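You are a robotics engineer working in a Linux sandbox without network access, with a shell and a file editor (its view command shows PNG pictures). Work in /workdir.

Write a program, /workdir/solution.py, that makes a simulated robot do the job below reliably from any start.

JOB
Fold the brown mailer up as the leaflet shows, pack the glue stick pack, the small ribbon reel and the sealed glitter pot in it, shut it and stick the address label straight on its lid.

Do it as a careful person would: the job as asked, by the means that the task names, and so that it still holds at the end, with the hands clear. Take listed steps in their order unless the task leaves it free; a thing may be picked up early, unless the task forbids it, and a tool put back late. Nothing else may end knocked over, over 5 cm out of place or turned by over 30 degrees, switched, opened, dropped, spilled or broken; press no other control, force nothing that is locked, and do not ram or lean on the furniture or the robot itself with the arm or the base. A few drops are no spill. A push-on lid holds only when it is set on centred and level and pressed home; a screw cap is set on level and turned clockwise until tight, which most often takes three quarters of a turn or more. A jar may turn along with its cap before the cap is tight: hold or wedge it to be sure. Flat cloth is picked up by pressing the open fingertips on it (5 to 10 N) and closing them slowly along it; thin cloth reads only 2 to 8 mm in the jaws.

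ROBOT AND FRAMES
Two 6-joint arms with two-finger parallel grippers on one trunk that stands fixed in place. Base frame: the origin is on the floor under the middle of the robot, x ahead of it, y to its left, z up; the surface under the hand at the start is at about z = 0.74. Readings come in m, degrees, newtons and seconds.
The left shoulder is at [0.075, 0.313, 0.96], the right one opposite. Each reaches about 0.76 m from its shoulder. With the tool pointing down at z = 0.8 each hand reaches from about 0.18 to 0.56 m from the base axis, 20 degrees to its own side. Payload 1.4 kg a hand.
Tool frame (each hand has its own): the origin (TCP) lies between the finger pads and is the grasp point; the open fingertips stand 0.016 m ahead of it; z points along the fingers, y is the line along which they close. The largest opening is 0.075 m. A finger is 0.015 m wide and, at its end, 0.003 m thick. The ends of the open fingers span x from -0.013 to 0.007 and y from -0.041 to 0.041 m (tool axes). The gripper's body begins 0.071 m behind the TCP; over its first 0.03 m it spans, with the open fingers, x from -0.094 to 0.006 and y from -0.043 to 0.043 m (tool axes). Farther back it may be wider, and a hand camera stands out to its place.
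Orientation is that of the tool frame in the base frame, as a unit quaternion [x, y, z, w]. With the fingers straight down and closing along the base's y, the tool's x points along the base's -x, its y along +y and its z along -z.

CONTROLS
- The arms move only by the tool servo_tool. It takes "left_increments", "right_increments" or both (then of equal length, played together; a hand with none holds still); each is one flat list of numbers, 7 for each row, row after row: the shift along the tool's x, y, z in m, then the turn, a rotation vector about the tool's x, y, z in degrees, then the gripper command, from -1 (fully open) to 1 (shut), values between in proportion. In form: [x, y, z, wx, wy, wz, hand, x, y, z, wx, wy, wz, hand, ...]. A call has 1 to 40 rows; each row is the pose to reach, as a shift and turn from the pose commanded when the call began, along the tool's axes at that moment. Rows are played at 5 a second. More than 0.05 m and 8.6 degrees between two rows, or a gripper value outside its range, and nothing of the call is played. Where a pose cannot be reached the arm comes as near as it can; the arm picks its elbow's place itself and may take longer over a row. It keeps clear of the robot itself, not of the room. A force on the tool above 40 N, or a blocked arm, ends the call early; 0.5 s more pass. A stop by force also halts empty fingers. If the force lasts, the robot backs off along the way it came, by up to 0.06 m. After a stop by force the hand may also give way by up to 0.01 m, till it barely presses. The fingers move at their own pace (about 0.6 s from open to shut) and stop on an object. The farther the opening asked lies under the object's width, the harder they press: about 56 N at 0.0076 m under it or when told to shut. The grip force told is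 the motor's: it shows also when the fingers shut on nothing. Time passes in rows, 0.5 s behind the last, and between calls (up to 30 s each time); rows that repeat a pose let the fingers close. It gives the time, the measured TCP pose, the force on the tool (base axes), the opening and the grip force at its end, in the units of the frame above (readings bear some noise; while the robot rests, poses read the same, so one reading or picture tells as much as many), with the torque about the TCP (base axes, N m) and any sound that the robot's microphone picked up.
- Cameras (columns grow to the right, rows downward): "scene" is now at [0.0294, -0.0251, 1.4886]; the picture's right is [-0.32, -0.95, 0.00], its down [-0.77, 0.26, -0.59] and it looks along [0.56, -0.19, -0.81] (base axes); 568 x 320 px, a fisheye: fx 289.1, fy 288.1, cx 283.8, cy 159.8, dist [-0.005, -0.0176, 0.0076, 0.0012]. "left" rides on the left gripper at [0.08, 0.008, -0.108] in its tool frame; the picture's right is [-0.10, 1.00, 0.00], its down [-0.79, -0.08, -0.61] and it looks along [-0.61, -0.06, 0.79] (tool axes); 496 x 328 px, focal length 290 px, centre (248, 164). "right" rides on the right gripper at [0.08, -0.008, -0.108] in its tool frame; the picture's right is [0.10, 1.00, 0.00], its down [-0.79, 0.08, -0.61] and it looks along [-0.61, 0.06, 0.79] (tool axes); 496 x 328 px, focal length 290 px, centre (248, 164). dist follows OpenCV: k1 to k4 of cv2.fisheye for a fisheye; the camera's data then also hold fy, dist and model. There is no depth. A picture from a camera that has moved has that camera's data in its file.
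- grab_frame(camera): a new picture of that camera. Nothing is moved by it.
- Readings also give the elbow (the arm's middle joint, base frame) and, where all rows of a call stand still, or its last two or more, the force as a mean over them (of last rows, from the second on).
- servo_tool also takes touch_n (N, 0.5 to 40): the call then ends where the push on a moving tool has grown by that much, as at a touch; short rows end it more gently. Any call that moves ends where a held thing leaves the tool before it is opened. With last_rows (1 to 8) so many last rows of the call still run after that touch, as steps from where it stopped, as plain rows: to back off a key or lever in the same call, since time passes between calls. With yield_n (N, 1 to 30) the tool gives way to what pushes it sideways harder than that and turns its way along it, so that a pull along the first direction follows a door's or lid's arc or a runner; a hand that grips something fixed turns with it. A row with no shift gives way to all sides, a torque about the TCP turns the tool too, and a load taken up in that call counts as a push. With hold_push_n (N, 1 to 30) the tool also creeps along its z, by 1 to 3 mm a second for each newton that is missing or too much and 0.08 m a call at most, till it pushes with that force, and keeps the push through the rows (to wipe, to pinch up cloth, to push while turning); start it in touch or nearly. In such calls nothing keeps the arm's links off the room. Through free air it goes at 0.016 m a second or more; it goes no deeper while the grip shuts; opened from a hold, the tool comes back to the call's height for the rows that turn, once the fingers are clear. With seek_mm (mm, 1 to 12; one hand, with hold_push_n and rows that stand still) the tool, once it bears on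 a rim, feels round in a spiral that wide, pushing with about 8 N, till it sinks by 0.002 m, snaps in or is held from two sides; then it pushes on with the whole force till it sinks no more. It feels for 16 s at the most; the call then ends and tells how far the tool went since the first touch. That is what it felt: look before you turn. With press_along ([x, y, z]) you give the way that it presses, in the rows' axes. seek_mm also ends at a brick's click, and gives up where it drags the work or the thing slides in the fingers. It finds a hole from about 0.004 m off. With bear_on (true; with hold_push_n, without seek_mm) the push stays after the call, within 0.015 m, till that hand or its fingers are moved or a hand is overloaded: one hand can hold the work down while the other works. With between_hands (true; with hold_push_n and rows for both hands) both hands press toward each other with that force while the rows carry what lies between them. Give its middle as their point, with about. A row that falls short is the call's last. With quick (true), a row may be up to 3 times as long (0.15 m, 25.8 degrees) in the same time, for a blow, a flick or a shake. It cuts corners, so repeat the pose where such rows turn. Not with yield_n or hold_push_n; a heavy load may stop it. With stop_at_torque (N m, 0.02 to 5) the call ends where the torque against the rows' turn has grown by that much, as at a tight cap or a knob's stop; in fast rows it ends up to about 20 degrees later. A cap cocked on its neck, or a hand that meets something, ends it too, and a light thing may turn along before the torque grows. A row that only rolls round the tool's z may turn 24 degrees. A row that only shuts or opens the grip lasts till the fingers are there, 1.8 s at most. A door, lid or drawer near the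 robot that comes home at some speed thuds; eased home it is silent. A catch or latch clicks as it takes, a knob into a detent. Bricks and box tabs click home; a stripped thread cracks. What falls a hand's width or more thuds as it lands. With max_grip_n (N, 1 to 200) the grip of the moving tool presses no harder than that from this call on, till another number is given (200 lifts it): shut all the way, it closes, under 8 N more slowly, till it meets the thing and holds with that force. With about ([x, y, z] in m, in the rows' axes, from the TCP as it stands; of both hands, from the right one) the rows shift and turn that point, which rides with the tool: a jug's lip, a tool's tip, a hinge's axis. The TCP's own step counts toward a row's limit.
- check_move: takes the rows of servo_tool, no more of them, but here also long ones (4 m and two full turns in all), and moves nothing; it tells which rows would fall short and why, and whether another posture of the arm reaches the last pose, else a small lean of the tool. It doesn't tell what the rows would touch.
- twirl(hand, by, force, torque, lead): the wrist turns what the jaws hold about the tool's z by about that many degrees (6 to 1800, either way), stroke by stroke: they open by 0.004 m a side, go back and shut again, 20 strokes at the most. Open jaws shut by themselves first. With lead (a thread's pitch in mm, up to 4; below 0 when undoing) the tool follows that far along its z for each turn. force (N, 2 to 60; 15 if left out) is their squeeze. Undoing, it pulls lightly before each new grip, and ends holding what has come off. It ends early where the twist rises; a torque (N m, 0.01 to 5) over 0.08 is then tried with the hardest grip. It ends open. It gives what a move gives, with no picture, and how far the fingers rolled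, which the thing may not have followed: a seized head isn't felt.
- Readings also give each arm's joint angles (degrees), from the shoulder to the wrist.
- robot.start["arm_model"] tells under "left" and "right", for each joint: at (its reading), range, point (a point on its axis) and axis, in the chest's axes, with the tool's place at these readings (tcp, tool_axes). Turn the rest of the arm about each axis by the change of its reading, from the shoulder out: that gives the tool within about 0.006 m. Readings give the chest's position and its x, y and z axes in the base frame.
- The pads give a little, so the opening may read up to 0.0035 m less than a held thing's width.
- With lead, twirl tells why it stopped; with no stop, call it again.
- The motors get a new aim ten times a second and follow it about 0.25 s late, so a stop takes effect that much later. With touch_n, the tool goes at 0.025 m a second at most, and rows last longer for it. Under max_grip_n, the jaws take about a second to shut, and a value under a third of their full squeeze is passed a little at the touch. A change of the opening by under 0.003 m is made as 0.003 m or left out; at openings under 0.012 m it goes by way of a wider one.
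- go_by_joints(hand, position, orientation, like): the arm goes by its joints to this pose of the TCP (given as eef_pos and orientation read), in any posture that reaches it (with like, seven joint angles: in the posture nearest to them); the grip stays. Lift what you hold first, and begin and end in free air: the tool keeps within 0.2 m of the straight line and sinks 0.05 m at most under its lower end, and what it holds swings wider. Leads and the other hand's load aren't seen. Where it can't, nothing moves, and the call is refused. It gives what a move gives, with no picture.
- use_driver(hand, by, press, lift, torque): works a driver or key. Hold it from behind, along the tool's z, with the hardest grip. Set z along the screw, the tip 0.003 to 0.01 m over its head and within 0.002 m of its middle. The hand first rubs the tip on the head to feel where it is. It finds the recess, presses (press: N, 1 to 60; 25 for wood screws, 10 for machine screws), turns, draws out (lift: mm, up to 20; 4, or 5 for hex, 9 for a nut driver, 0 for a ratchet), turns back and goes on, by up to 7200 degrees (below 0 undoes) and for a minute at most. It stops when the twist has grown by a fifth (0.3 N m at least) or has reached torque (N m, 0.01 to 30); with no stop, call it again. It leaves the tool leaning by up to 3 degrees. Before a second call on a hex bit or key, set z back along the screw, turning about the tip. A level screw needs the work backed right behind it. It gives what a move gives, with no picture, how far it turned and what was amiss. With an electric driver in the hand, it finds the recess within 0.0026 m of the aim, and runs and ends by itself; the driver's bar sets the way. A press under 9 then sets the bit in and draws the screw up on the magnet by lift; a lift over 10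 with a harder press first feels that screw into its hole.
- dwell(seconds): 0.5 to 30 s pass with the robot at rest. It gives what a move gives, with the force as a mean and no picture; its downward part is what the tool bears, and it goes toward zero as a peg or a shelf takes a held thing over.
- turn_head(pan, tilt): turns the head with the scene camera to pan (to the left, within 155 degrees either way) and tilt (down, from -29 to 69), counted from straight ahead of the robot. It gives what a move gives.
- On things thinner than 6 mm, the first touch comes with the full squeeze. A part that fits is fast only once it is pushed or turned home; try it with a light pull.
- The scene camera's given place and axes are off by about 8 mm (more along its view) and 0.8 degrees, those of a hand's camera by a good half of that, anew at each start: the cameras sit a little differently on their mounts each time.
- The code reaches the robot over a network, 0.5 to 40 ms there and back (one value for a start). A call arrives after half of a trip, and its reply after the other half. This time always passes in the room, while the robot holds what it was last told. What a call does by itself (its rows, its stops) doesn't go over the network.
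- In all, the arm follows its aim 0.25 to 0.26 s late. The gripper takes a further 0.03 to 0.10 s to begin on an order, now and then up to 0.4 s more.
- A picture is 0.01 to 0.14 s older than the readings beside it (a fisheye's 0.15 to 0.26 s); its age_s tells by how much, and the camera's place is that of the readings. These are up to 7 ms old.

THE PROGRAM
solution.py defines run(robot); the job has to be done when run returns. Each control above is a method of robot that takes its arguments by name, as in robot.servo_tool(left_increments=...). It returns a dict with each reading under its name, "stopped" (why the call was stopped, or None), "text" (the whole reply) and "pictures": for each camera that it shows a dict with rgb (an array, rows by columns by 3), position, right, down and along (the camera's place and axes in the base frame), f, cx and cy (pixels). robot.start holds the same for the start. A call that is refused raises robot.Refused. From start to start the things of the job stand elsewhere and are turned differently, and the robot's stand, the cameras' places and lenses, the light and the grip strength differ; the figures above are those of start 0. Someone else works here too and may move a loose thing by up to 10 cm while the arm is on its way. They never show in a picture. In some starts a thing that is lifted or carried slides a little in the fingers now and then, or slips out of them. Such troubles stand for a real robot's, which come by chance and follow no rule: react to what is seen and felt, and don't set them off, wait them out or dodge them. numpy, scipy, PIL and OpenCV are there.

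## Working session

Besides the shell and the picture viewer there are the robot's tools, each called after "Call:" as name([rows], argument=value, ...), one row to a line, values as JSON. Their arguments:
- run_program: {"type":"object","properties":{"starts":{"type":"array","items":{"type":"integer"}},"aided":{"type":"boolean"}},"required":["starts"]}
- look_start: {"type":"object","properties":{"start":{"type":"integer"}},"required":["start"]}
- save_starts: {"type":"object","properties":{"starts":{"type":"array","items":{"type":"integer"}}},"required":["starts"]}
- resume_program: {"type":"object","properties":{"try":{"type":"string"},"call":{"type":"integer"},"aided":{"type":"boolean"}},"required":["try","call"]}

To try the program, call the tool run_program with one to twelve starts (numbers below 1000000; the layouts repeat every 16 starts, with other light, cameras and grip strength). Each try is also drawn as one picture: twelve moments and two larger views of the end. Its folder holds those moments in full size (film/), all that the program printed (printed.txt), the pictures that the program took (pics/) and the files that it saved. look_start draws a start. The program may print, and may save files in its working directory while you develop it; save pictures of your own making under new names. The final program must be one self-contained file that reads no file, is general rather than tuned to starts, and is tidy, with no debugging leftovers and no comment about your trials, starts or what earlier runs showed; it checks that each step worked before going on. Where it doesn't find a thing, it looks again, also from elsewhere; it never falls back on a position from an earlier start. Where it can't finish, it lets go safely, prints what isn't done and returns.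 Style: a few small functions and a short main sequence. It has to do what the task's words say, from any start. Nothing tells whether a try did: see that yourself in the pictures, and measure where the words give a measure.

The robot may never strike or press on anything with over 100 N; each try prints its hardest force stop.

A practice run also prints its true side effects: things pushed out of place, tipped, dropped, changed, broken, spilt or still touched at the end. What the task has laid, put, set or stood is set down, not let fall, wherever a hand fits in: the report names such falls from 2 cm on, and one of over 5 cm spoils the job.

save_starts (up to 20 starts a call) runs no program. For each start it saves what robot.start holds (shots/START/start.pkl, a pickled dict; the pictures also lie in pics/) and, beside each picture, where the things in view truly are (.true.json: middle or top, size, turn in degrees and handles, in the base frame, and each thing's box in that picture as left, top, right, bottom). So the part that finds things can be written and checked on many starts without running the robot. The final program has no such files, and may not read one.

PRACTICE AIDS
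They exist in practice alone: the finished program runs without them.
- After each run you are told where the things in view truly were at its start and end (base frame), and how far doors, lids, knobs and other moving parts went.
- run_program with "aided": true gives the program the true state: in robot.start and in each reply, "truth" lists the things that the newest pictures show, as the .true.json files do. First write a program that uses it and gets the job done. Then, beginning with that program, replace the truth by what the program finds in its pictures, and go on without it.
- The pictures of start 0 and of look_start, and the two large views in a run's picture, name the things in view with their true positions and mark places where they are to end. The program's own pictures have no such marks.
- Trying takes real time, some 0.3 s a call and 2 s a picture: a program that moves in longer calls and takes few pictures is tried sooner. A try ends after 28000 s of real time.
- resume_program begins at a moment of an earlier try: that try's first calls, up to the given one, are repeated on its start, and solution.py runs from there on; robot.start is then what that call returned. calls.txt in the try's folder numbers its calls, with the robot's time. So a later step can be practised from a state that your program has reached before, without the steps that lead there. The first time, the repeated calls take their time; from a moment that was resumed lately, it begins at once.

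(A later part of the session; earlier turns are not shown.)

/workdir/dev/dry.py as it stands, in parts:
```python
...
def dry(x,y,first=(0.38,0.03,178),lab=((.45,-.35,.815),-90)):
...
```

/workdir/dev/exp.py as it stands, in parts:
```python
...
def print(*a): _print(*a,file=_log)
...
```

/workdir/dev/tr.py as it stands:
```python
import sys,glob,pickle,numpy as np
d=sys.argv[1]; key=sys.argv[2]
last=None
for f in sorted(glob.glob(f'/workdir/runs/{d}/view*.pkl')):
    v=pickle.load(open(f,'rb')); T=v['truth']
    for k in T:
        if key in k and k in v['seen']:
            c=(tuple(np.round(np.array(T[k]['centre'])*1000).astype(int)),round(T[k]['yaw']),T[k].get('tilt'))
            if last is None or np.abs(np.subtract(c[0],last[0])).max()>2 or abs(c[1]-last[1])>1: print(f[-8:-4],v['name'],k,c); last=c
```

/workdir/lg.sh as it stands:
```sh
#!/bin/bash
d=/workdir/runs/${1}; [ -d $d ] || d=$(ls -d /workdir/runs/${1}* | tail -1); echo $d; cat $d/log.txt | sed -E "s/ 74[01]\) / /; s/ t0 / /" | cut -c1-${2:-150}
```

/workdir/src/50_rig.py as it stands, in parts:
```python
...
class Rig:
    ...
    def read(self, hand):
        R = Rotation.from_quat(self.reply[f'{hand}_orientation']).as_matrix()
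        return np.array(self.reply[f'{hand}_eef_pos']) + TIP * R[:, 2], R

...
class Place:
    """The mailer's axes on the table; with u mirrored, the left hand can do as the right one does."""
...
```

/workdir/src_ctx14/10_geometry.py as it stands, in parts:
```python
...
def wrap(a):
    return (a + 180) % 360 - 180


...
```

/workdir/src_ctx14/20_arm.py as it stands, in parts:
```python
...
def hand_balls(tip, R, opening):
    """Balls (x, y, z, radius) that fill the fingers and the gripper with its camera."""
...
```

View /workdir/runs/099_start27/film.png

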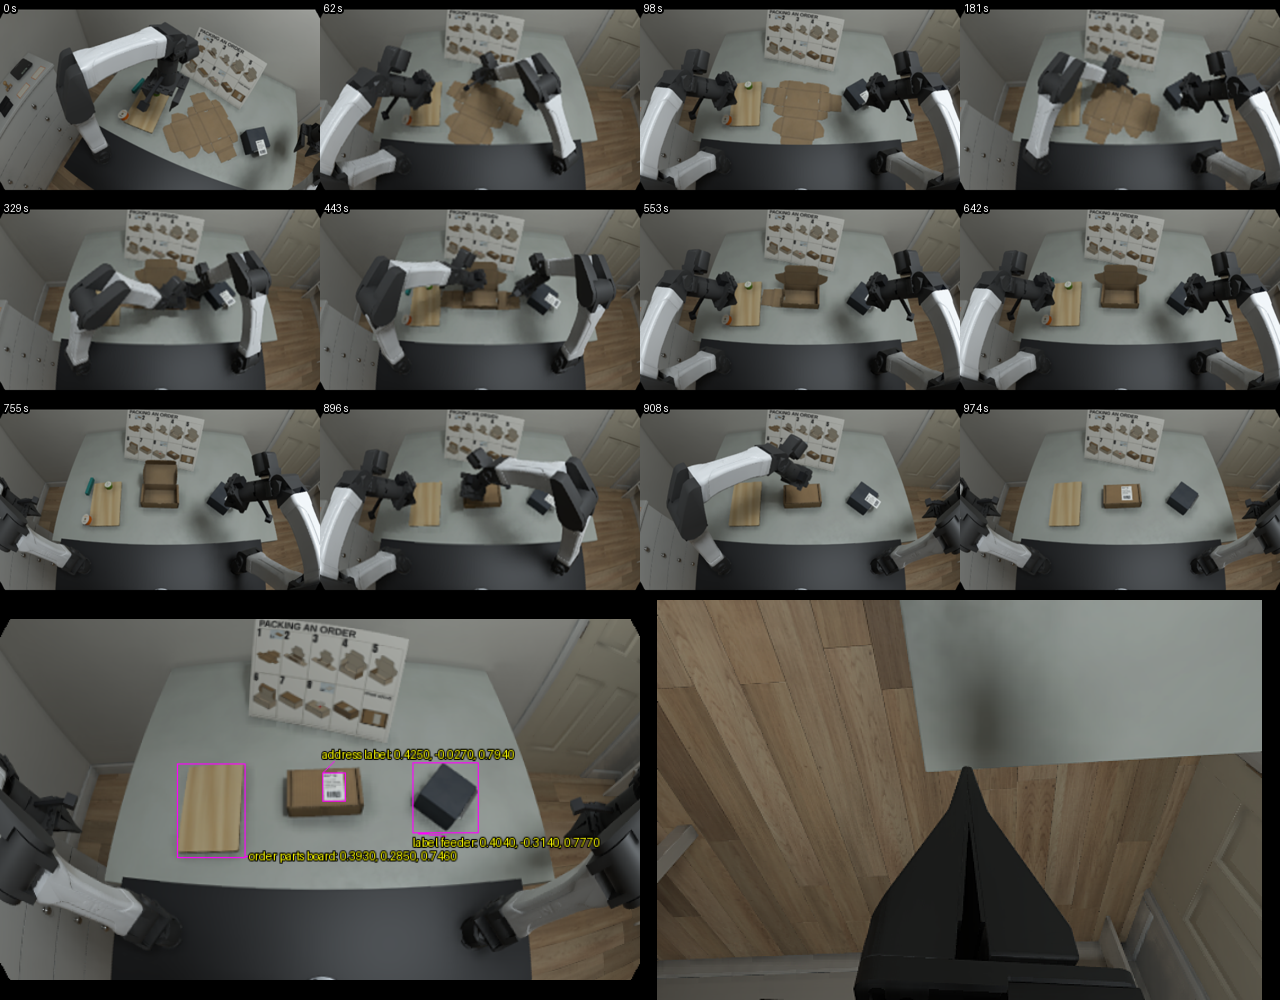

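```bash
cd /workdir; ./lg.sh 099_start27 150 | sed -n '160,178p'; cat dev/dry2.py; cat dev/lib.py
```

```text
-- 5 folding the right ears
162 come_down: l(-16 7 17) e(0 -1 -2) F(1 -0 0) w0 | (416 4 -91 
163 press: l(-18 5 2) e(-2 -3 -5) F(-1 -3 16) w0 | (416 4 -91 
164 bend_ear: r(104 93 13) e(-2 2 5) F(-0 -1 1) w0 | (416 4 -91 
165 bend: r(54 32 13) e(2 4 0) F(1 -1 1) w0 | (416 4 -91 RbackE=153
166 bear: r(54 32 13) e(1 5 0) F(0 -0 -0) w0 | (416 4 -91 
167 wait 10 | (416 4 -91 RbackE=152
168 bend: r(141 -9 73) e(-1 -5 4) F(-0 0 0) w0 | (416 4 -91 
169 bend_ear: r(115 -80 0) e(4 6 -5) F(1 -1 2) w0 | (416 4 -91 
170 bend: r(57 -38 8) e(-1 -10 -4) F(1 4 0) w0 | (416 4 -91 RbackE=90 RfrontE=165
171 bear: r(63 -30 9) e(0 -11 -5) F(0 -1 -1) w0 | (416 4 -91 RfrontE=151
172 wait 10 | (416 4 -91 
173 bend: r(138 -21 76) e(-0 0 -1) F(0 0 -2) w0 | (416 4 -91 RfrontE=85
174 let_go: l(-16 8 97) e(0 1 1) F(0 -0 -1) w0 | (416 4 -91 
178   look scene ok n319 0.85  (417 7 -91) front=81~1 back=81~1 LfrontE=81~2 LbackE=93~2 RfrontE=84~3 RbackE=90~3 | (416 4 -91 
178   look left ok n288 0.81 dtip(-1 -1 0) (417 7 -91) front=81~1 back=81~1 LfrontE=81~1 LbackE=94~1 RfrontE=85~2 RbackE=90~2 | (416 4 -91 
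178   look right ok n290 0.77 dtip(0 -1 0) (417 7 -91) front=81~1 back=81~0 LfrontE=81~1 LbackE=93~1 RfrontE=84~2 RbackE=90~2 | (416 4 -91 
178 SURVEY back 82>81/83 front 80>81/83 RbackE 89>90/90 RfrontE 89>84/85 cpu2.1
== s6: call 178, t=0 s, real 1054 s
"""Dry run: adaptation angles, arm-arm margins and clearance from the layout's things."""
exec(open('/workdir/dev/dry.py').read().split("if __name__")[0])
L=pickle.load(open('/workdir/dev/layouts.pkl','rb'))
def room_of(s):
    fs=sorted(glob.glob(f'/workdir/runs/*_start{s}/mark_s0.pkl'))
    if fs:
        d=pickle.load(open(fs[-1],'rb')); v=load_view(sorted(glob.glob(fs[-1][:-11]+'view*'))[0])[0]; return Room(d['state'],v),d['state']
    r=pickle.load(open(f'/workdir/shots/{s}/start.pkl','rb')); v=view_of(dict(read=r,cam='scene',pic=r['pictures']['scene'])); k=Estimate(); m=L[s]['brown mailer']
    k.reset(POSE,[*m['centre'][:2],m['yaw']],(.01,.01,3)); k.take_in(v); return Room(k.state,v),k.state
def report(rig,rec,room=None,layout=None):
    adapt={}; arm={}; hit={}
    for step,who,hands,a,b,ang,pose in rec:
        key=('L' if 'left' in step else 'R' if 'right' in step else '')+who
        rig.known.state[POSE]=pose; c=dict(b)
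        for h in hands:
            try: c[h]=rig.adapted(h,b[h]); adapt[key+':'+h[0]]=max(adapt.get(key+':'+h[0],0),np.linalg.norm(spin_between(b[h].R,c[h].R)))
            except Trouble: adapt[key+':'+h[0]]=99
            if room is not None and 'pack' not in step and 'label' not in step:
                for t in .33,.66,1:
                    B=hand_balls(a[h].tip+(b[h].tip-a[h].tip)*t,a[h].R@spin(spin_between(a[h].R,c[h].R)*t),b[h].opening); up=B[:,2]-TABLE
                    g=np.hypot(room.clearance(B),np.maximum(0,up-np.where(B[:,1]<pose[1],0.075,0.012)))-B[:,3]
                    if g.min()<0.012: k=key+':'+h[0]+('F' if B[g.argmin(),1]<pose[1] else 'B'); hit[k]=min(hit.get(k,1),g.min())
                    for n in 'glue stick pack','small ribbon reel','sealed glitter pot':
                        it=L[layout][n]; d=Place([*it['centre'][:2],it['yaw']]); q=(B[:,:3]-d.origin)@d.axes
                        flat=np.hypot(*np.maximum(0,np.abs(q[:,:2])-np.array(it['size'][:2])/2).T) if 'pack' in n else np.maximum(0,np.hypot(*q[:,:2].T)-it['size'][0]/2)
                        g=np.hypot(flat,np.maximum(0,B[:,2]-it['foot_top_z'][1]))-B[:,3]
                        if g.min()<0.012: k=key+':'+h[0]+n.split()[-1]; hit[k]=min(hit.get(k,1),g.min())
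        if np.linalg.norm(c['left'].tip-c['right'].tip)<0.35:
            C={h:forward(h,rig.command(h,w)[0]) for h,w in c.items()}; Bc={h:arm_balls(h,*C[h][:2],0.) for h in c}
            g=min(1000*np.linalg.norm(C['left'][3][4]-C['right'][3][4])-155,1000*min(np.min(np.linalg.norm(Bc[p][-12:,None,:3]-Bc[q][None,18:,:3],axis=2)-Bc[q][None,18:,3]) for p,q in (('left','right'),('right','left')))-75)
            arm[key]=min(arm.get(key,99),g)
    print('  adapt',' '.join(f'{k}={v:.0f}' for k,v in adapt.items() if v>3),'| arm',' '.join(f'{k}={v:.0f}' for k,v in arm.items() if v<0),'| hit',' '.join(f'{k}={1000*v:.0f}' for k,v in hit.items() if v<0.006))
if __name__=='__main__':
    if sys.argv[1]=='grid':
        for spec in sys.argv[2:]:
            x,y,x1,y1=map(float,spec.split(',')); print(spec); report(*dry(x,y,(x1,y1,178)))
    else:
        for s in map(int,sys.argv[1:]):
            room,state=room_of(s); g1,g2=first_place(room),second_place(room); print(s,g1[:2],g2[:2]); report(*dry(*g2[:2],g1,(L[s%16]['address label']['centre'],L[s%16]['address label']['yaw'])),room,s%16)
import glob,pickle,time,sys
for f in sorted(glob.glob('/workdir/src/[1-8]*.py')): exec(open(f).read())
np.set_printoptions(precision=2,suppress=True,linewidth=220)
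def read_pose(r,h):
    R=Rotation.from_quat(r[h+'_orientation']).as_matrix(); return np.array(r[h+'_eef_pos'])+TIP*R[:,2],R
def view_of(s):
    r=s['read']; return make_view(s['cam'],s['pic'],{h:read_pose(r,h) for h in SIDE},{h:r[h+'_grip_width'] for h in SIDE})
def overlay(state,view,sc=1,gamma=0.7):
    im=np.clip(255*(view.picture['rgb'][...,::-1]/255.)**gamma,0,255).astype(np.uint8)
    im=cv2.resize(im,None,fx=sc,fy=sc,interpolation=cv2.INTER_CUBIC)
    px=visible_edges(state,view).pixels; f=support(state,view)
    for p,k in zip(px,f): cv2.circle(im,tuple(int(round((v+.5)*sc-.5)) for v in p),1,(0,255,0) if k>0.4 else (0,0,255),-1)
    return im
def sheet(ims,cols,name='a'):
    H=max(i.shape[0] for i in ims); W=max(i.shape[1] for i in ims)
    ims=[np.pad(i,((0,H-i.shape[0]),(0,W-i.shape[1]),(0,0))) for i in ims]
    while len(ims)%cols: ims.append(0*ims[0])
    cv2.imwrite(f'/workdir/v/{name}.png',np.vstack([np.hstack(ims[i:i+cols]) for i in range(0,len(ims),cols)]))
def load_view(f):
    d=pickle.load(open(f,'rb')); return make_view(d['name'],d['picture'],d['poses'],d['openings']),d
def fake_rig(state=None):
    r=Rig.__new__(Rig); r.known=Estimate()
    if state is not None: r.known.state=state.copy()
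    return r
```

```bash
cd /workdir; cat dev/dry.py; time python3 dev/dry2.py 0 1 2 3 4 5 6 7 8 9 10 11 12 13 14 15 27 2>&1 | cut -c1-330; python3 - <<'E'
import pickle,numpy as np
L=pickle.load(open('/workdir/dev/layouts.pkl','rb'))
for s in range(16):
    f=L[s]['label feeder']; print(s,np.round(f['centre'],3),round(f['yaw']),np.round(L[s]['order parts board']['centre'],3),round(L[s]['order parts board']['yaw']))
E
```

```text
"""Kinematic dry run of the job: reach, and clearance of free-air paths."""
exec(open('/workdir/dev/kit.py').read())
import traceback
class Fake:
    class Refused(Exception): pass
    def __init__(s):
        s.P={'left':(np.array([.3,.55,.957]),DOWN.copy()),'right':(np.array([.27,-.07,1.]),DOWN.copy())}; s.w={h:OPEN for h in SIDE}; s.start=s.reply(); s.trace=[]; s.t=0; s.calls=0
    def reply(s):
        r={'stopped':None,'text':'click'}
        for h,(p,R) in s.P.items(): r[h+'_eef_pos']=p; r[h+'_orientation']=Rotation.from_matrix(R).as_quat(); r[h+'_grip_width']=max(s.w[h],0.002)
        return r
    def servo_tool(s,**k):
        for h in SIDE:
            if h+'_increments' in k:
                rows=np.reshape(k[h+'_increments'],(-1,7)); p,R=s.P[h]; s.P[h]=p+R@rows[-1,:3],R@spin(rows[-1,3:6]); s.w[h]=(1-rows[-1,6])/2*OPEN
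        s.t+=len(rows)/5+.5; s.calls+=1
        return s.reply()
    def dwell(s,seconds): s.t+=seconds; return s.reply()
    def turn_head(s,**k): return s.reply()
def dry(x,y,first=(0.38,0.03,178),lab=((.45,-.35,.815),-90)):
    rig=Rig(Fake()); rig.known.state[POSE]=first; true={h:Way(*rig.read(h),OPEN) for h in SIDE}; rec=[]
    rig.room=type('R',(),dict(edge=0.2,place_for=lambda s,o,w,n:np.array([*first[:2],first[2]]) if w[2]==180 else np.array([x,y,-90.])))()
    rig.look=lambda c:True; rig.pose=lambda h:(true[h].tip+FLEX*true[h].force,true[h].R)
    def move(paths,**o):
        who=[f.name for f in traceback.extract_stack()[:-1] if f.name not in ('arrive','move','step_through','come_down','press','let_go','bend','trace','bear')][-1]
        ang=dict(zip(CREASES,rig.known.state[ANGLES]))
        for ways in zip(*paths.values()):
            before=dict(true); true.update(zip(paths,ways)); rec.append((cur[0],who,list(paths),before,dict(true),ang,rig.known.pose))
        try: Rig.move(rig,paths,**o)
        except Trouble as t: print('  !!',cur[0],who,t,{h:[round(rig.command(h,w)[1]) for w in ws] for h,ws in paths.items()})
    rig.move=move; globals()['survey']=lambda rig,c:park(rig,*SIDE); globals()['locate']=lambda rig:rig.mailer()
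    cur=['init']; park(rig,*SIDE,wide=True); park(rig,*SIDE)
    globals()['search']=lambda rig,th,near,r:Sight(np.array([.45,.3,.76]) if th is not LABEL else np.array(lab[0]),lab[1],1)
    def fake_pick(rig,thing,seen): true['left']=Way(np.array([.45,.3,.83]),leaning(180,22)); rig.aim['left']=rig.command('left',true['left'])[0]; rig.width=lambda h:0.03; rig.load['left']=Load(true['left'],22)
    globals()['pick']=fake_pick
    n=[0]
    def spot_label(cam,near,yaw,*a):
        n[0]+=1; rig.width=lambda h:0.0003
        return Sight(np.array(near),yaw,1) if n[0]>1 else None
    rig.spot_label=spot_label
    for st in JOB[1:]:
        cur[0]=st.name; st.action(rig,*st.arguments); park(rig,*SIDE)
    return rig,rec
if __name__=='__main__':
    x,y=map(float,sys.argv[1:3]); rig,rec=dry(x,y); print('time',rig.robot.t,'calls',rig.robot.calls)
    last={h:None for h in SIDE}; env={'left':[], 'right':[]}
    for step,who,hands,a,b,ang,pose in rec:
        rig.known.state[POSE]=pose
        for h in hands:
            ts=np.linspace(0,1,9); ws=[Way(a[h].tip+(b[h].tip-a[h].tip)*t,a[h].R@spin(spin_between(a[h].R,b[h].R)*t),b[h].opening) for t in ts]
            if abs(wrap(pose[2]+90))<1 and 'pack' not in step:
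                for w in ws[::4]:
                    S=solids(h,w)[0]; q=(S[:,:3]-rig.mailer().origin)@rig.mailer().axes
                    for side,top,sg in ('right',0.078,1),('left',0.04,-1):
                        r=np.sqrt(np.maximum(0,S[:,3]**2-np.maximum(0,q[:,2]-top)**2)); ok=q[:,2]-S[:,3]<top
                        if ok.any(): k=np.argmax(np.where(ok,sg*q[:,0]+r,-1)); env[side].append((round(1000*(sg*q[k,0]+r[k])),round(1000*q[k,1]),who))
            if max(a[h].tip[2],b[h].tip[2])>0.985 and np.linalg.norm(a[h].tip-b[h].tip)>0.01:
                gs=[gaps(rig,{h:w,OTHER[h]:b[OTHER[h]] if OTHER[h] not in hands else Way(a[OTHER[h]].tip+(b[OTHER[h]].tip-a[OTHER[h]].tip)*t,b[OTHER[h]].R)},ang) for w,t in zip(ws,ts)]
                gs=[{k:v for k,v in g.items() if not k.startswith(OTHER[h][0]+':')} for g in gs]
                if score(gs)<15: print(step,'|',who,h,worst(gs,3))
    for side in env:
        best={}
        for u,v,who in env[side]: best[who]=max(best.get(who,(0,0)),(u,v))
        print(side,sorted(best.items(),key=lambda t:-t[1][0])[:5])
0 [0.38 0.03] [ 0.41 -0.04]
  adapt  | arm  | hit Rbend_ear:rF=-8
1 [ 0.4  -0.07] [ 0.4  -0.14]
  adapt Rstart_side:l=8 Rbend_wing:r=4 lay_in:l=6 peel_label:r=9 lay_label:l=4 rub_label:l=4 | arm  | hit Lbend_ear:lreel=5
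2 [ 0.38 -0.05] [ 0.41 -0.13]
  adapt Rstart_side:l=6 lay_in:l=4 | arm  | hit 
3 [0.38 0.02] [ 0.41 -0.05]
  adapt  | arm  | hit Rbend_ear:rF=-8 Rcrease_top:rF=5
4 [0.38 0.03] [ 0.41 -0.01]
  adapt  | arm  | hit Rbend_ear:rF=-4 Rraise_side:rF=5
5 [ 0.35 -0.04] [ 0.41 -0.08]
  adapt  | arm  | hit start_front_wall:lreel=3 bend_back_wall:rF=6 bend_front_wall:rF=1 Rbend_ear:rF=-18 Rraise_side:rF=-5 Rcrease_top:rF=-7 Rroll_side:rF=2
6 [0.38 0.05] [0.4  0.03]
  adapt  | arm  | hit Rbend_ear:rF=1
7 [0.38 0.03] [ 0.41 -0.04]
  adapt  | arm  | hit start_front_wall:lreel=-2 bend_back_wall:lreel=-0 Lbend_ear:lreel=4 Lraise_side:lreel=6
8 [0.38 0.03] [ 0.41 -0.04]
  adapt  | arm  | hit Rbend_ear:rF=1
9 [0.38 0.03] [0.41 0.01]
  adapt  | arm  | hit Rbend_ear:rF=-10
10 [0.38 0.01] [ 0.4  -0.07]
  adapt peel_label:r=6 | arm  | hit 
11 [0.37 0.05] [0.42 0.01]
  adapt  | arm  | hit bend_front_wall:rF=-12 Rbend_ear:rF=-18 Rraise_side:rF=-12 Rcrease_top:rF=-10 Rroll_side:rF=-1
12 [ 0.36 -0.02] [ 0.4  -0.09]
  adapt  | arm  | hit bend_back_wall:lpack=-2 Rbend_ear:rF=-18 Rcrease_top:rF=5
13 [0.38 0.03] [ 0.41 -0.  ]
  adapt  | arm  | hit Lbend_ear:lreel=6 Rbend_ear:rF=-4
14 [0.38 0.04] [0.41 0.  ]
  adapt  | arm  | hit bend_back_wall:rF=3 Rbend_ear:rF=-12 Rraise_side:rF=-4 Rcrease_top:rF=3 Rroll_side:rF=2
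15 [ 0.38 -0.01] [ 0.41 -0.09]
  adapt  | arm  | hit 
27 [0.35 0.05] [0.41 0.  ]
  adapt  | arm  | hit bend_front_wall:rF=-12 Rbend_ear:rF=-18 Rraise_side:rF=-10 Rcrease_top:rF=-10 Rroll_side:rF=3
real	2m0.969s
user	1m58.724s
sys	0m2.533s
Traceback (most recent call last):
  File "<stdin>", line 4, in <module>
KeyError: 'label feeder'
```

```bash
cd /workdir; for d in $(ls -d runs/09[0-9]_* | sort -V); do n=$(basename $d); o=$(python3 dev/tr.py $n "feeder" | sed -E 's/np.int64//g; s/label feeder//; s/[(),]//g' | tr '\n' '|'); c=$(echo "$o" | tr -cd '|' | wc -c); if [ $c -gt 1 ]; then echo "$n $o"; fi; done | cut -c1-260
```

```text
093_start4 0004 scene  361 -354 777 -59 0|0049 scene  365 -353 777 -62 0|
096_start7 0004 scene  454 -401 777 -74 0|0429 left  452 -399 786 -78 9|0431 left  485 -199 802 -139 29|
096_start11 0004 scene  426 -299 777 -59 0|0176 scene  423 -302 777 -57 0|
099_start27 0004 scene  426 -299 777 -59 0|0176 scene  404 -314 777 -41 0|
```

```bash
cd /workdir; cat > dev/e1.py <<'E'
exec(open('/workdir/dev/dry.py').read().split("if __name__")[0])
rig,rec=dry(0.415,0.005)
for step,who,hands,a,b,ang,pose in rec:
    if 'right' in hands and abs(wrap(pose[2]+90))<1:
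        m=Place(pose); w=b['right']; B=hand_balls(*w[:3]); q=(B[:,:3]-m.origin)@m.axes
        r=np.sqrt(np.maximum(0,B[:,3]**2-np.maximum(0,q[:,2]-0.078)**2)); ok=q[:,2]-B[:,3]<0.078
        if ok.any():
            k=np.argmax(np.where(ok,q[:,0]+r,-1))
            if q[k,0]+r[k]>0.2 and 'label' not in step: print(step[:22],who,'tip',np.round((w.tip-m.origin)@m.axes*1000),'ball',k,np.round(q[k]*1000),'reach',round(1000*(q[k,0]+r[k])),'low',round(1000*(q[k,2]-B[k,3])))
E
python3 dev/e1.py
```

```text
folding the front wall bend_front_wall tip [82. 11. 53.] ball 24 [209. -30.  92.] reach 216 low 76
folding the front wall bend_front_wall tip [74. 23. 20.] ball 25 [202.  56.  62.] reach 218 low 46
folding the front wall bend_front_wall tip [74. 23.  8.] ball 25 [202.  56.  50.] reach 218 low 34
folding the front wall bend_front_wall tip [74. 23.  8.] ball 25 [202.  56.  50.] reach 218 low 34
folding the front wall bend_front_wall tip [74. 23.  8.] ball 25 [202.  56.  50.] reach 218 low 34
folding the front wall bend_front_wall tip [82. 11. 53.] ball 24 [209. -30.  92.] reach 216 low 76
folding the right ears bend_ear tip [131.  89.  37.] ball 24 [230. 170.  93.] reach 236 low 77
folding the right ears bend_ear tip [108.  89.   4.] ball 24 [207. 170.  60.] reach 223 low 44
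folding the right ears bend_ear tip [115.  75.   8.] ball 24 [214. 156.  63.] reach 230 low 47
folding the right ears bend_ear tip [119.  66.  10.] ball 24 [224. 139.  66.] reach 240 low 50
folding the right ears bend_ear tip [121.  57.  12.] ball 24 [232. 120.  68.] reach 248 low 52
folding the right ears bend_ear tip [122.  46.  12.] ball 24 [238.  99.  68.] reach 254 low 52
folding the right ears bend_ear tip [119.  37.  14.] ball 24 [239.  80.  69.] reach 255 low 53
folding the right ears bend_ear tip [112.  29.  15.] ball 24 [236.  62.  70.] reach 252 low 54
folding the right ears bend_ear tip [104.  24.  17.] ball 24 [231.  46.  70.] reach 247 low 54
folding the right ears bend_ear tip [95. 21. 17.] ball 24 [223.  32.  69.] reach 239 low 53
folding the right ears bend_ear tip [85. 21. 17.] ball 24 [215.  20.  67.] reach 231 low 51
folding the right ears bend_ear tip [75. 23. 16.] ball 24 [206.  11.  63.] reach 222 low 47
folding the right ears bend_ear tip [67. 28. 15.] ball 24 [197.   5.  59.] reach 213 low 43
folding the right ears bend_ear tip [65. 29. 15.] ball 24 [195.   4.  58.] reach 211 low 42
folding the right ears bend_ear tip [71. 25. 16.] ball 24 [201.   8.  61.] reach 217 low 45
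folding the right ears bend_ear tip [78. 22. 17.] ball 24 [208.  13.  64.] reach 224 low 48
folding the right ears bend_ear tip [85. 21. 17.] ball 24 [215.  20.  67.] reach 231 low 51
folding the right ears bend_ear tip [92. 21. 17.] ball 24 [221.  29.  68.] reach 237 low 52
folding the right ears bend_ear tip [107.  21.  17.] ball 24 [236.  29.  68.] reach 252 low 52
folding the right ears bend_ear tip [108. -88.   9.] ball 24 [225. -90.  85.] reach 239 low 69
folding the right ears bend_ear tip [113. -72.   9.] ball 24 [229. -74.  86.] reach 243 low 70
folding the right ears bend_ear tip [115. -63.  10.] ball 24 [233. -62.  84.] reach 248 low 68
folding the right ears bend_ear tip [115. -54.  11.] ball 24 [234. -49.  81.] reach 250 low 65
folding the right ears bend_ear tip [112. -45.  12.] ball 24 [234. -37.  79.] reach 250 low 63
folding the right ears bend_ear tip [115. -30.  11.] ball 24 [238. -19.  74.] reach 254 low 58
folding the right ears bend_ear tip [111. -21.  10.] ball 24 [236.  -8.  70.] reach 252 low 54
folding the right ears bend_ear tip [102. -17.  10.] ball 24 [229.  -2.  66.] reach 245 low 50
folding the right ears bend_ear tip [ 93. -15.  10.] ball 24 [221.   2.  62.] reach 237 low 46
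folding the right ears bend_ear tip [ 84. -16.  10.] ball 24 [213.   3.  58.] reach 229 low 42
folding the right ears bend_ear tip [ 74. -18.  10.] ball 24 [204.   2.  54.] reach 220 low 38
folding the right ears bend_ear tip [ 64. -19.  11.] ball 24 [195.   2.  51.] reach 211 low 35
folding the right ears bend_ear tip [ 57. -26.  10.] ball 24 [189.  -5.  49.] reach 205 low 33
folding the right ears bend_ear tip [ 62. -21.  11.] ball 24 [194.   1.  50.] reach 210 low 34
folding the right ears bend_ear tip [ 69. -17.  11.] ball 24 [200.   3.  53.] reach 216 low 37
folding the right ears bend_ear tip [ 78. -17.  10.] ball 24 [208.   2.  55.] reach 224 low 39
folding the right ears bend_ear tip [ 85. -16.  10.] ball 24 [214.   3.  58.] reach 230 low 42
folding the right ears bend_ear tip [ 92. -15.  10.] ball 24 [220.   2.  62.] reach 236 low 46
folding the right ears bend_ear tip [107. -16.  10.] ball 24 [235.   2.  62.] reach 251 low 46
starting the right wal start_side tip [128. -21.  18.] ball 18 [191. -60.  94.] reach 206 low 72
starting the right wal start_side tip [128. -21.   6.] ball 18 [191. -60.  82.] reach 213 low 60
starting the right wal start_side tip [128. -21.   6.] ball 18 [191. -60.  82.] reach 213 low 60
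starting the right wal start_side tip [128. -21.   6.] ball 18 [191. -60.  82.] reach 213 low 60
rolling the right wall raise_side tip [176. -20.  24.] ball 6 [229. -32.  87.] reach 246 low 68
rolling the right wall raise_side tip [153. -20.  30.] ball 7 [223.  -6.  86.] reach 240 low 67
rolling the right wall raise_side tip [150. -20.  53.] ball 6 [223. -29.  91.] reach 236 low 72
rolling the right wall crease_top tip [149. -24.  59.] ball 6 [219. -30.  89.] reach 234 low 70
rolling the right wall crease_top tip [130. -24.  39.] ball 18 [220. -37.  91.] reach 238 low 69
rolling the right wall crease_top tip [134. -24.  34.] ball 7 [191.  -7.  88.] reach 207 low 69
rolling the right wall roll_side tip [190. -11.  46.] ball 4 [223. -25.  83.] reach 238 low 67
rolling the right wall roll_side tip [165. -11.  54.] ball 4 [200. -24.  90.] reach 211 low 74
rolling the right wall roll_side tip [113. -11.  47.] ball 8 [206.  17.  90.] reach 220 low 71
starting the left wall start_side tip [ 45. -51.  33.] ball 28 [203. -52.  84.] reach 228 low 58
starting the left wall start_side tip [ 45. -51.  33.] ball 28 [203. -52.  84.] reach 228 low 58
starting the left wall start_side tip [ 45. -51.  33.] ball 28 [203. -52.  84.] reach 228 low 58
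starting the left wall start_side tip [ 45. -51.  33.] ball 28 [203. -52.  84.] reach 228 low 58
```

```bash
cd /workdir; grep -h "SURVEY" runs/09[6-9]_*/log.txt | grep -oE "[RL]wing [0-9-]+>[0-9-]+/[0-9-]+" | sed -E 's/ [0-9-]+>/ /' | tr '\n' ';'; echo; for s in 21 22 26; do ./lg.sh 099_start$s 170 | grep -E "^-- 1[01]|SURVEY.*wing|TROUBLE"; done
```

```text
Rwing 87/91;Lwing 87/91;Rwing 89/91;Lwing 96/91;Rwing 87/91;Lwing 114/89;Rwing 87/91;Lwing 66/70;Lwing 66/70;Lwing 90/94;Rwing 88/92;Lwing 21/22;Lwing 21/22;Lwing 114/91;Rwing 21/24;Rwing 22/24;Rwing 21/24;Rwing 21/24;Rwing 21/23;Rwing 87/89;Lwing 85/90;Rwing 1/1;Rwing 1/1;Rwing 88/91;Lwing 86/90;Rwing 86/90;Lwing 81/91;Rwing 7/9;Rwing 7/9;Rwing 69/73;Rwing 67/73;Rwing 90/98;Lwing 81/92;Rwing 89/91;Lwing 84/90;Rwing 86/90;Lwing 85/90;Rwing 89/91;Lwing 92/94;Rwing 89/90;Lwing 114/90;Rwing 114/90;Lwing 87/91;Rwing 87/90;Lwing 111/92;Rwing 87/90;Lwing 39/39;Lwing 39/39;Lwing 81/90;Rwing 84/88;Lwing 85/90;Rwing 87/91;Lwing 86/90;Rwing 84/88;Lwing 82/88;Rwing 87/90;Lwing 114/91;Rwing 87/90;Lwing 99/92;Rwing 87/91;Lwing 114/88;Rwing 88/91;Lwing 87/92;Rwing 87/91;Lwing 27/27;Lwing 27/27;Lwing 84/89;Rwing 77/80;Rwing 77/80;Rwing 90/95;Lwing 86/90;Rwing 84/90;Lwing 87/91;Rwing 81/92;Lwing 85/91;Rwing 87/90;Lwing 28/28;Lwing 28/28;Lwing 87/90;Rwing 81/91;Lwing 84/88;Rwing 87/90;Lwing 88/92;
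-- 10 folding the right wing
289 SURVEY lid 1>-0/-1 Rwing 90>87/91 cpu1.4
-- 11 folding the left wing
314 SURVEY lid -0>9/6 Lwing 90>27/27 cpu1.3
   TROUBLE the left wing did not stay bent
318 SURVEY lid 9>9/6 Lwing 27>27/27 cpu1.2
343 SURVEY lid 9>9/5 Lwing 90>84/89 cpu1.3
   TROUBLE inner
   TROUBLE a move ended early: stopped in row 1 (right hand): the force on the tool passed its limit at 40 N (the readings are from after the stop); the commanded pose is
-- 10 folding the right wing
295 SURVEY lid 1>-0/-1 Rwing 90>77/80 cpu1.4
   TROUBLE the right wing did not stay bent
299 SURVEY lid -0>-0/-1 Rwing 77>77/80 cpu1.3
324 SURVEY lid -0>-0/-1 Rwing 90>90/95 cpu1.5
-- 11 folding the left wing
349 SURVEY lid -0>1/-1 Lwing 90>86/90 cpu1.3
   TROUBLE the jaws caught the feeder
   TROUBLE inner
-- 10 folding the right wing
285 SURVEY lid 1>1/-1 Rwing 90>87/90 cpu1.3
-- 11 folding the left wing
310 SURVEY lid 1>8/5 Lwing 90>28/28 cpu1.4
   TROUBLE the left wing did not stay bent
314 SURVEY lid 8>8/5 Lwing 28>28/28 cpu1.3
339 SURVEY lid 8>5/3 Lwing 90>87/90 cpu1.4
   TROUBLE inner
```

```bash
cd /workdir; python3 dev/tr.py 099_start21 "brown mailer" | sed -E 's/np.int64//g; s/[(),]//g' | tail -12; grep -E "^==" runs/099_start21/log.txt | cut -c1-20 | tr '\n' ' '
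```

```text
0042 scene brown mailer 357 -52 742 157 0
0048 scene brown mailer 363 -21 742 163 0
0054 scene brown mailer 369 -45 742 166 0
0060 scene brown mailer 358 -22 742 179 0
0100 scene brown mailer 464 -84 741 -96 0
0117 scene brown mailer 467 -84 741 -97 0
0163 scene brown mailer 472 -86 741 -98 0
0212 scene brown mailer 472 -89 741 -99 0
0262 scene brown mailer 475 -87 741 -98 0
0341 scene brown mailer 478 -86 741 -100 0
0374 scene brown mailer 481 -89 741 -100 0
0408 scene brown mailer 484 -90 741 -97 0
== s0: call 30, t=0  == s1: call 79, t=0  == s2: call 92, t=0  == s3: call 102, t=0 == s4: call 119, t=0 == s5: call 135, t=0 == s6: call 151, t=0 == s7: call 165, t=0 == s8: call 214, t=0 == s9: call 228, t=0 == s10: call 264, t= == s11: call 289, t= == s12: call 343, t= == s13: call 359, t= == s14: call 376, t= == s15: call 393, t= == s16: call 410, t= == s17: call 438, t= == s18: call 472, t= 
```

```bash
cd /workdir; ./lg.sh 099_start21 200 | awk '/^-- 2 /,/^-- 3 /'; ./lg.sh 099_start21 150 | awk '/^-- 11 /,/TROUBLE/'; ./lg.sh 099_start26 150 | awk '/^-- 11 /,/TROUBLE/'; ./lg.sh 099_start27 150 | awk '/^-- 11 /,/SURVEY/' | grep -v look
```

```text
-- 2 turning the mailer
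93 carry: r(0 57 178) e(0 -1 1) F(0 -1 0) w75 | (359 -22 179 LbackE=-18
94 grip r(-0 57 177) F(1 1 0) w2.2/52N | (359 -22 742) 179 flap=1
95 carry: r(-127 54 182) e(-14 1 5) F(1 -0 0) w2/52N | (472 -79 746) -92 t5 back=100 flap=-10 lid=-0
96 grip r(-120 56 179) F(-0 -0 -1) w40.2/0N | (470 -80 -93 back=98 flap=0
97 carry: r(-114 84 216) e(-1 -0 0) F(-4 -1 2) w40 | (464 -84 -96 back=90 lid=1
102   look scene FAIL n239 0.09  (410 -70 -90) front=20~1 back=18~3 LbackE=-22~2 RbackE=-22~2 | (464 -84 -96 
102   look left FAIL n193 0.05 dtip(0 0 0) (410 -70 -90) front=20~1 back=18~3 LbackE=-22~2 RbackE=-22~2 | (464 -84 -96 
102   look right FAIL n196 0.08 dtip(0 0 0) (410 -70 -90) front=20~1 back=18~3 LbackE=-22~2 RbackE=-22~2 | (464 -84 -96 
102   look scene ok n302 0.83  (460 -77 -96) front=20~1 back=88~1 LbackE=-22~2 RbackE=-22~2 | (464 -84 -96 
102   look left ok n256 0.83 dtip(1 -1 0) (460 -77 -96) front=20~1 back=88~1 LbackE=-22~2 RbackE=-21~1 | (464 -84 -96 
102   look right ok n246 0.84 dtip(0 -1 0) (460 -77 -96) front=20~0 back=88~1 LbackE=-22~1 RbackE=-21~1 | (464 -84 -96 
102 SURVEY back 88>88/90 cpu1.6
== s3: call 102, t=0 s, real 427 s
-- 3 folding the front wall
-- 11 folding the left wing
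290 hold_middle: r(-5 15 21) e(-3 1 3) F(2 -3 -0) w0 | (475 -87 -99 
291 press: r(0 11 2) e(2 -3 -4) F(1 -2 17) w0 | (475 -86 -99 
292 bend_wing: l(-174 93 175) e(-1 0 3) F(0 4 1) w50 | (475 -86 -99 
293   look left ok n69 0.63 dtip(1 1 -0) (473 -79 -98) front=88~0 back=88~0 LfrontE=87~1 LbackE=74~1 Louter=90~0 Ltop=90~1 Linner=86~1 RfrontE=90~1 Rb
294 bend_wing: l(-108 101 110) e(1 1 1) F(-1 4 -0) w50 | (475 -86 -99 
295 bend_wing: l(-107 65 99) e(1 -1 -9) F(1 9 -2) w50 | (475 -86 -99 back=92 Lwing=13 lid=5
296 bend_wing: l(-106 54 100) e(-0 -4 -13) F(-1 -3 -0) w50 | (475 -86 -99 Lwing=27
297 bend_wing: l(-101 49 101) e(-1 -5 -15) F(-1 2 -0) w50 | (475 -86 -99 Lwing=38
298 bend_wing: l(-90 47 112) e(3 -6 -8) F(-1 9 -1) w50 | (475 -86 -99 Lwing=53
299 bend_wing: l(-84 51 115) e(3 -3 -2) F(-2 1 -0) w50 | (475 -86 -99 Lwing=56
300 bend_wing: l(-80 53 113) e(1 4 1) F(-3 2 0) w50 | (475 -86 -99 lid=8
301 bend_wing: l(-77 59 113) e(-5 12 3) F(-5 8 -1) w50 | (475 -86 -99 Lwing=51
302 bend_wing: l(-74 63 111) e(-13 18 5) F(-3 8 1) w40 | (475 -86 -99 Lwing=29 lid=7
303 bend_wing: l(-72 60 108) e(-26 16 0) F(-7 1 1) w28 | (475 -87 -99 Lwing=28 lid=4
304 bend_wing: l(-49 54 107) e(-13 9 -3) F(-2 -1 -0) w14 | (475 -87 -99 lid=12 Rinner=89 Rtop=90
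305 bend_wing: l(-48 50 104) e(-11 10 -4) F(-2 3 0) w0 | (475 -87 -99 lid=11
306 bend_wing: l(-50 56 112) e(-4 11 4) F(-0 0 0) w30 | (475 -87 -99 lid=15
   >> the right forearm leant on something, up to 8 N
307 bend_wing: l(-57 58 115) e(7 12 7) F(3 0 -0) w44 | (475 -87 -99 lid=18
   >> the right forearm leant on something, up to 9 N
308 bend_wing: l(-92 55 113) e(-1 6 5) F(0 -3 0) w50 | (475 -86 -98 Lwing=32 lid=10
309 bend_wing: l(-149 42 158) e(-2 -1 -7) F(0 -5 -1) w50 | (475 -86 -98 Lwing=27 lid=6
310 fold_wing: r(63 -48 138) e(2 1 -2) F(-2 2 0) w0 | (476 -86 -98 flap=0
314   look scene ok n276 0.81  (474 -79 -98) front=88~0 back=88~0 lid=9~1 LfrontE=87~1 LbackE=74~1 Louter=90~0 Ltop=90~1 Linner=87~1 Lwing=27~2 Rfront
314   look left ok n232 0.78 dtip(-1 -0 -0) (474 -79 -98) front=88~0 back=88~0 lid=10~1 LfrontE=87~1 LbackE=74~1 Louter=90~0 Ltop=90~1 Linner=87~1 Lwi
314   look right ok n223 0.77 dtip(-0 -1 -0) (474 -79 -98) front=88~0 back=88~0 lid=9~1 LfrontE=87~1 LbackE=74~1 Louter=90~0 Ltop=90~1 Linner=86~1 Lwi
314 SURVEY lid -0>9/6 Lwing 90>27/27 cpu1.3
   TROUBLE the left wing did not stay bent
-- 11 folding the left wing
286 hold_middle: r(-4 14 20) e(-2 -0 2) F(2 -2 1) w0 | (415 -68 -91 
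287 press: r(1 9 0) e(2 -5 -6) F(0 -3 20) w0 | (415 -68 -91 
288 bend_wing: l(-176 100 174) e(-0 5 6) F(-0 4 -1) w50 | (415 -68 -91 
289   look left ok n99 0.57 dtip(2 -2 0) (414 -67 -91) front=88~0 back=88~0 LfrontE=82~1 LbackE=93~1 Louter=90~0 Ltop=90~1 Linner=84~2 RfrontE=84~1 Rb
290 bend_wing: l(-110 96 104) e(2 -3 -0) F(-0 -2 1) w50 | (415 -68 -91 
291 bend_wing: l(-111 64 96) e(-0 -1 -7) F(0 2 -0) w50 | (415 -68 -91 Lwing=10 lid=4
292 bend_wing: l(-109 55 97) e(-1 -1 -8) F(-1 6 -2) w50 | (415 -68 -91 back=92 Lwing=21 lid=6
293 bend_wing: l(-104 48 97) e(-1 -3 -9) F(-3 4 -3) w50 | (415 -68 -91 Lwing=36
294 bend_wing: l(-94 44 101) e(1 -5 -8) F(-2 1 -1) w50 | (415 -68 -91 Lwing=55 lid=3
295 bend_wing: l(-86 52 110) e(3 -0 -0) F(-3 -0 1) w50 | (415 -68 -91 Lwing=58 lid=5
296 bend_wing: l(-83 55 109) e(1 7 3) F(-4 3 0) w50 | (415 -68 -91 Lwing=56 lid=7
297 bend_wing: l(-79 60 108) e(-5 18 6) F(-5 3 1) w50 | (415 -68 -91 Lwing=40 lid=10
298 bend_wing: l(-75 64 108) e(-11 21 5) F(-6 -1 2) w40 | (416 -69 -91 Lwing=29 lid=4
299 bend_wing: l(-59 57 102) e(-8 13 0) F(-3 -2 2) w28 | (416 -69 -92 lid=10 Rinner=90 Rtop=90
300 bend_wing: l(-48 55 105) e(-8 10 -2) F(-3 2 0) w14 | (416 -69 -92 lid=9
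301 bend_wing: l(-43 50 104) e(-5 10 -3) F(-1 3 -0) w0 | (416 -69 -92 
   >> the right forearm leant on something, up to 5 N
302 bend_wing: l(-51 53 107) e(1 9 5) F(-0 -2 0) w30 | (416 -69 -92 lid=15
   >> the right forearm leant on something, up to 10 N
303 bend_wing: l(-61 58 109) e(5 14 6) F(3 4 -1) w45 | (416 -69 -92 
   >> the right forearm leant on something, up to 10 N
304 bend_wing: l(-92 56 109) e(2 7 5) F(-0 4 -1) w50 | (416 -69 -91 Lwing=31 lid=8
305 bend_wing: l(-151 46 158) e(-0 -0 -2) F(-0 -1 -1) w50 | (416 -69 -91 Lwing=28 lid=5
306 fold_wing: r(61 -48 139) e(-0 1 -1) F(-1 1 -0) w0 | (416 -69 -91 
310   look scene ok n280 0.83  (414 -69 -92) front=88~0 back=88~0 lid=8~1 LfrontE=82~1 LbackE=93~1 Louter=90~0 Ltop=90~1 Linner=84~2 Lwing=28~2 Rfront
310   look left ok n220 0.78 dtip(-1 0 0) (414 -69 -92) front=88~0 back=88~0 lid=8~1 LfrontE=82~1 LbackE=93~1 Louter=90~0 Ltop=90~1 Linner=84~2 Lwing=
310   look right ok n224 0.75 dtip(0 -1 0) (414 -69 -91) front=88~0 back=88~0 lid=8~1 LfrontE=82~1 LbackE=93~1 Louter=90~0 Ltop=90~1 Linner=84~1 Lwing
310 SURVEY lid 1>8/5 Lwing 90>28/28 cpu1.4
   TROUBLE the left wing did not stay bent
-- 11 folding the left wing
312 hold_middle: r(-1 14 20) e(0 0 2) F(2 -1 1) w0 | (422 4 -92 
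313 press: r(-2 10 3) e(-1 -4 -3) F(2 -3 18) w0 | (422 4 -92 
314 bend_wing: l(-176 100 168) e(-1 0 1) F(2 -5 -1) w50 | (422 4 -92 
316 bend_wing: l(-107 98 102) e(4 -1 -1) F(-0 -0 0) w50 | (422 4 -92 
317 bend_wing: l(-112 68 97) e(1 3 -3) F(1 -0 -0) w50 | (422 4 -92 back=92 Lwing=11 lid=7
318 bend_wing: l(-109 58 96) e(2 4 -2) F(-0 3 -3) w50 | (422 4 -92 Lwing=20 lid=11
319 bend_wing: l(-106 50 95) e(2 4 -2) F(-0 1 -1) w50 | (422 4 -92 Lwing=38
320 bend_wing: l(-100 44 96) e(3 1 -2) F(-2 1 -1) w50 | (422 4 -92 Lwing=59 lid=8
321 bend_wing: l(-89 44 101) e(6 -2 2) F(-2 -1 0) w50 | (422 4 -92 Lwing=80 lid=3
322 bend_wing: l(-81 47 102) e(7 -3 3) F(-2 -2 1) w50 | (422 4 -92 Lwing=96 lid=1
323 bend_wing: l(-75 48 103) e(8 -1 5) F(-2 -1 1) w50 | (422 4 -92 back=90 Lwing=107 lid=-1
324 bend_wing: l(-64 44 100) e(2 2 0) F(-3 1 -0) w40 | (422 4 -92 Lwing=125 lid=-2
325 bend_wing: l(-57 42 98) e(-4 -1 -2) F(-2 -1 1) w28 | (422 4 -92 back=90 Lwing=138 Rinner=88 Rtop=91
326 bend_wing: l(-52 48 99) e(-5 1 -1) F(-2 -2 -1) w14 | (422 4 -92 Lwing=160
327 bend_wing: l(-52 48 99) e(-6 6 -1) F(-2 3 0) w7/10N | (422 4 -92 Lwing=172 lid=1
328 bend_wing: l(-56 44 99) e(-3 -0 -1) F(0 -1 1) w30 | (422 4 -92 Lwing=143 lid=-1
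329 bend_wing: l(-71 44 100) e(-2 0 -1) F(0 -3 1) w45 | (422 4 -92 Lwing=117
330 bend_wing: l(-97 53 102) e(-1 1 2) F(0 -1 2) w50 | (422 4 -92 Lwing=89
331 bend_wing: l(-154 54 157) e(-1 1 -0) F(0 -2 -1) w50 | (422 4 -92 
332 fold_wing: r(58 -45 141) e(-3 2 1) F(-3 2 0) w0 | (423 4 -92 
336 SURVEY lid -1>-1/-1 Lwing 90>84/88 cpu1.5
```

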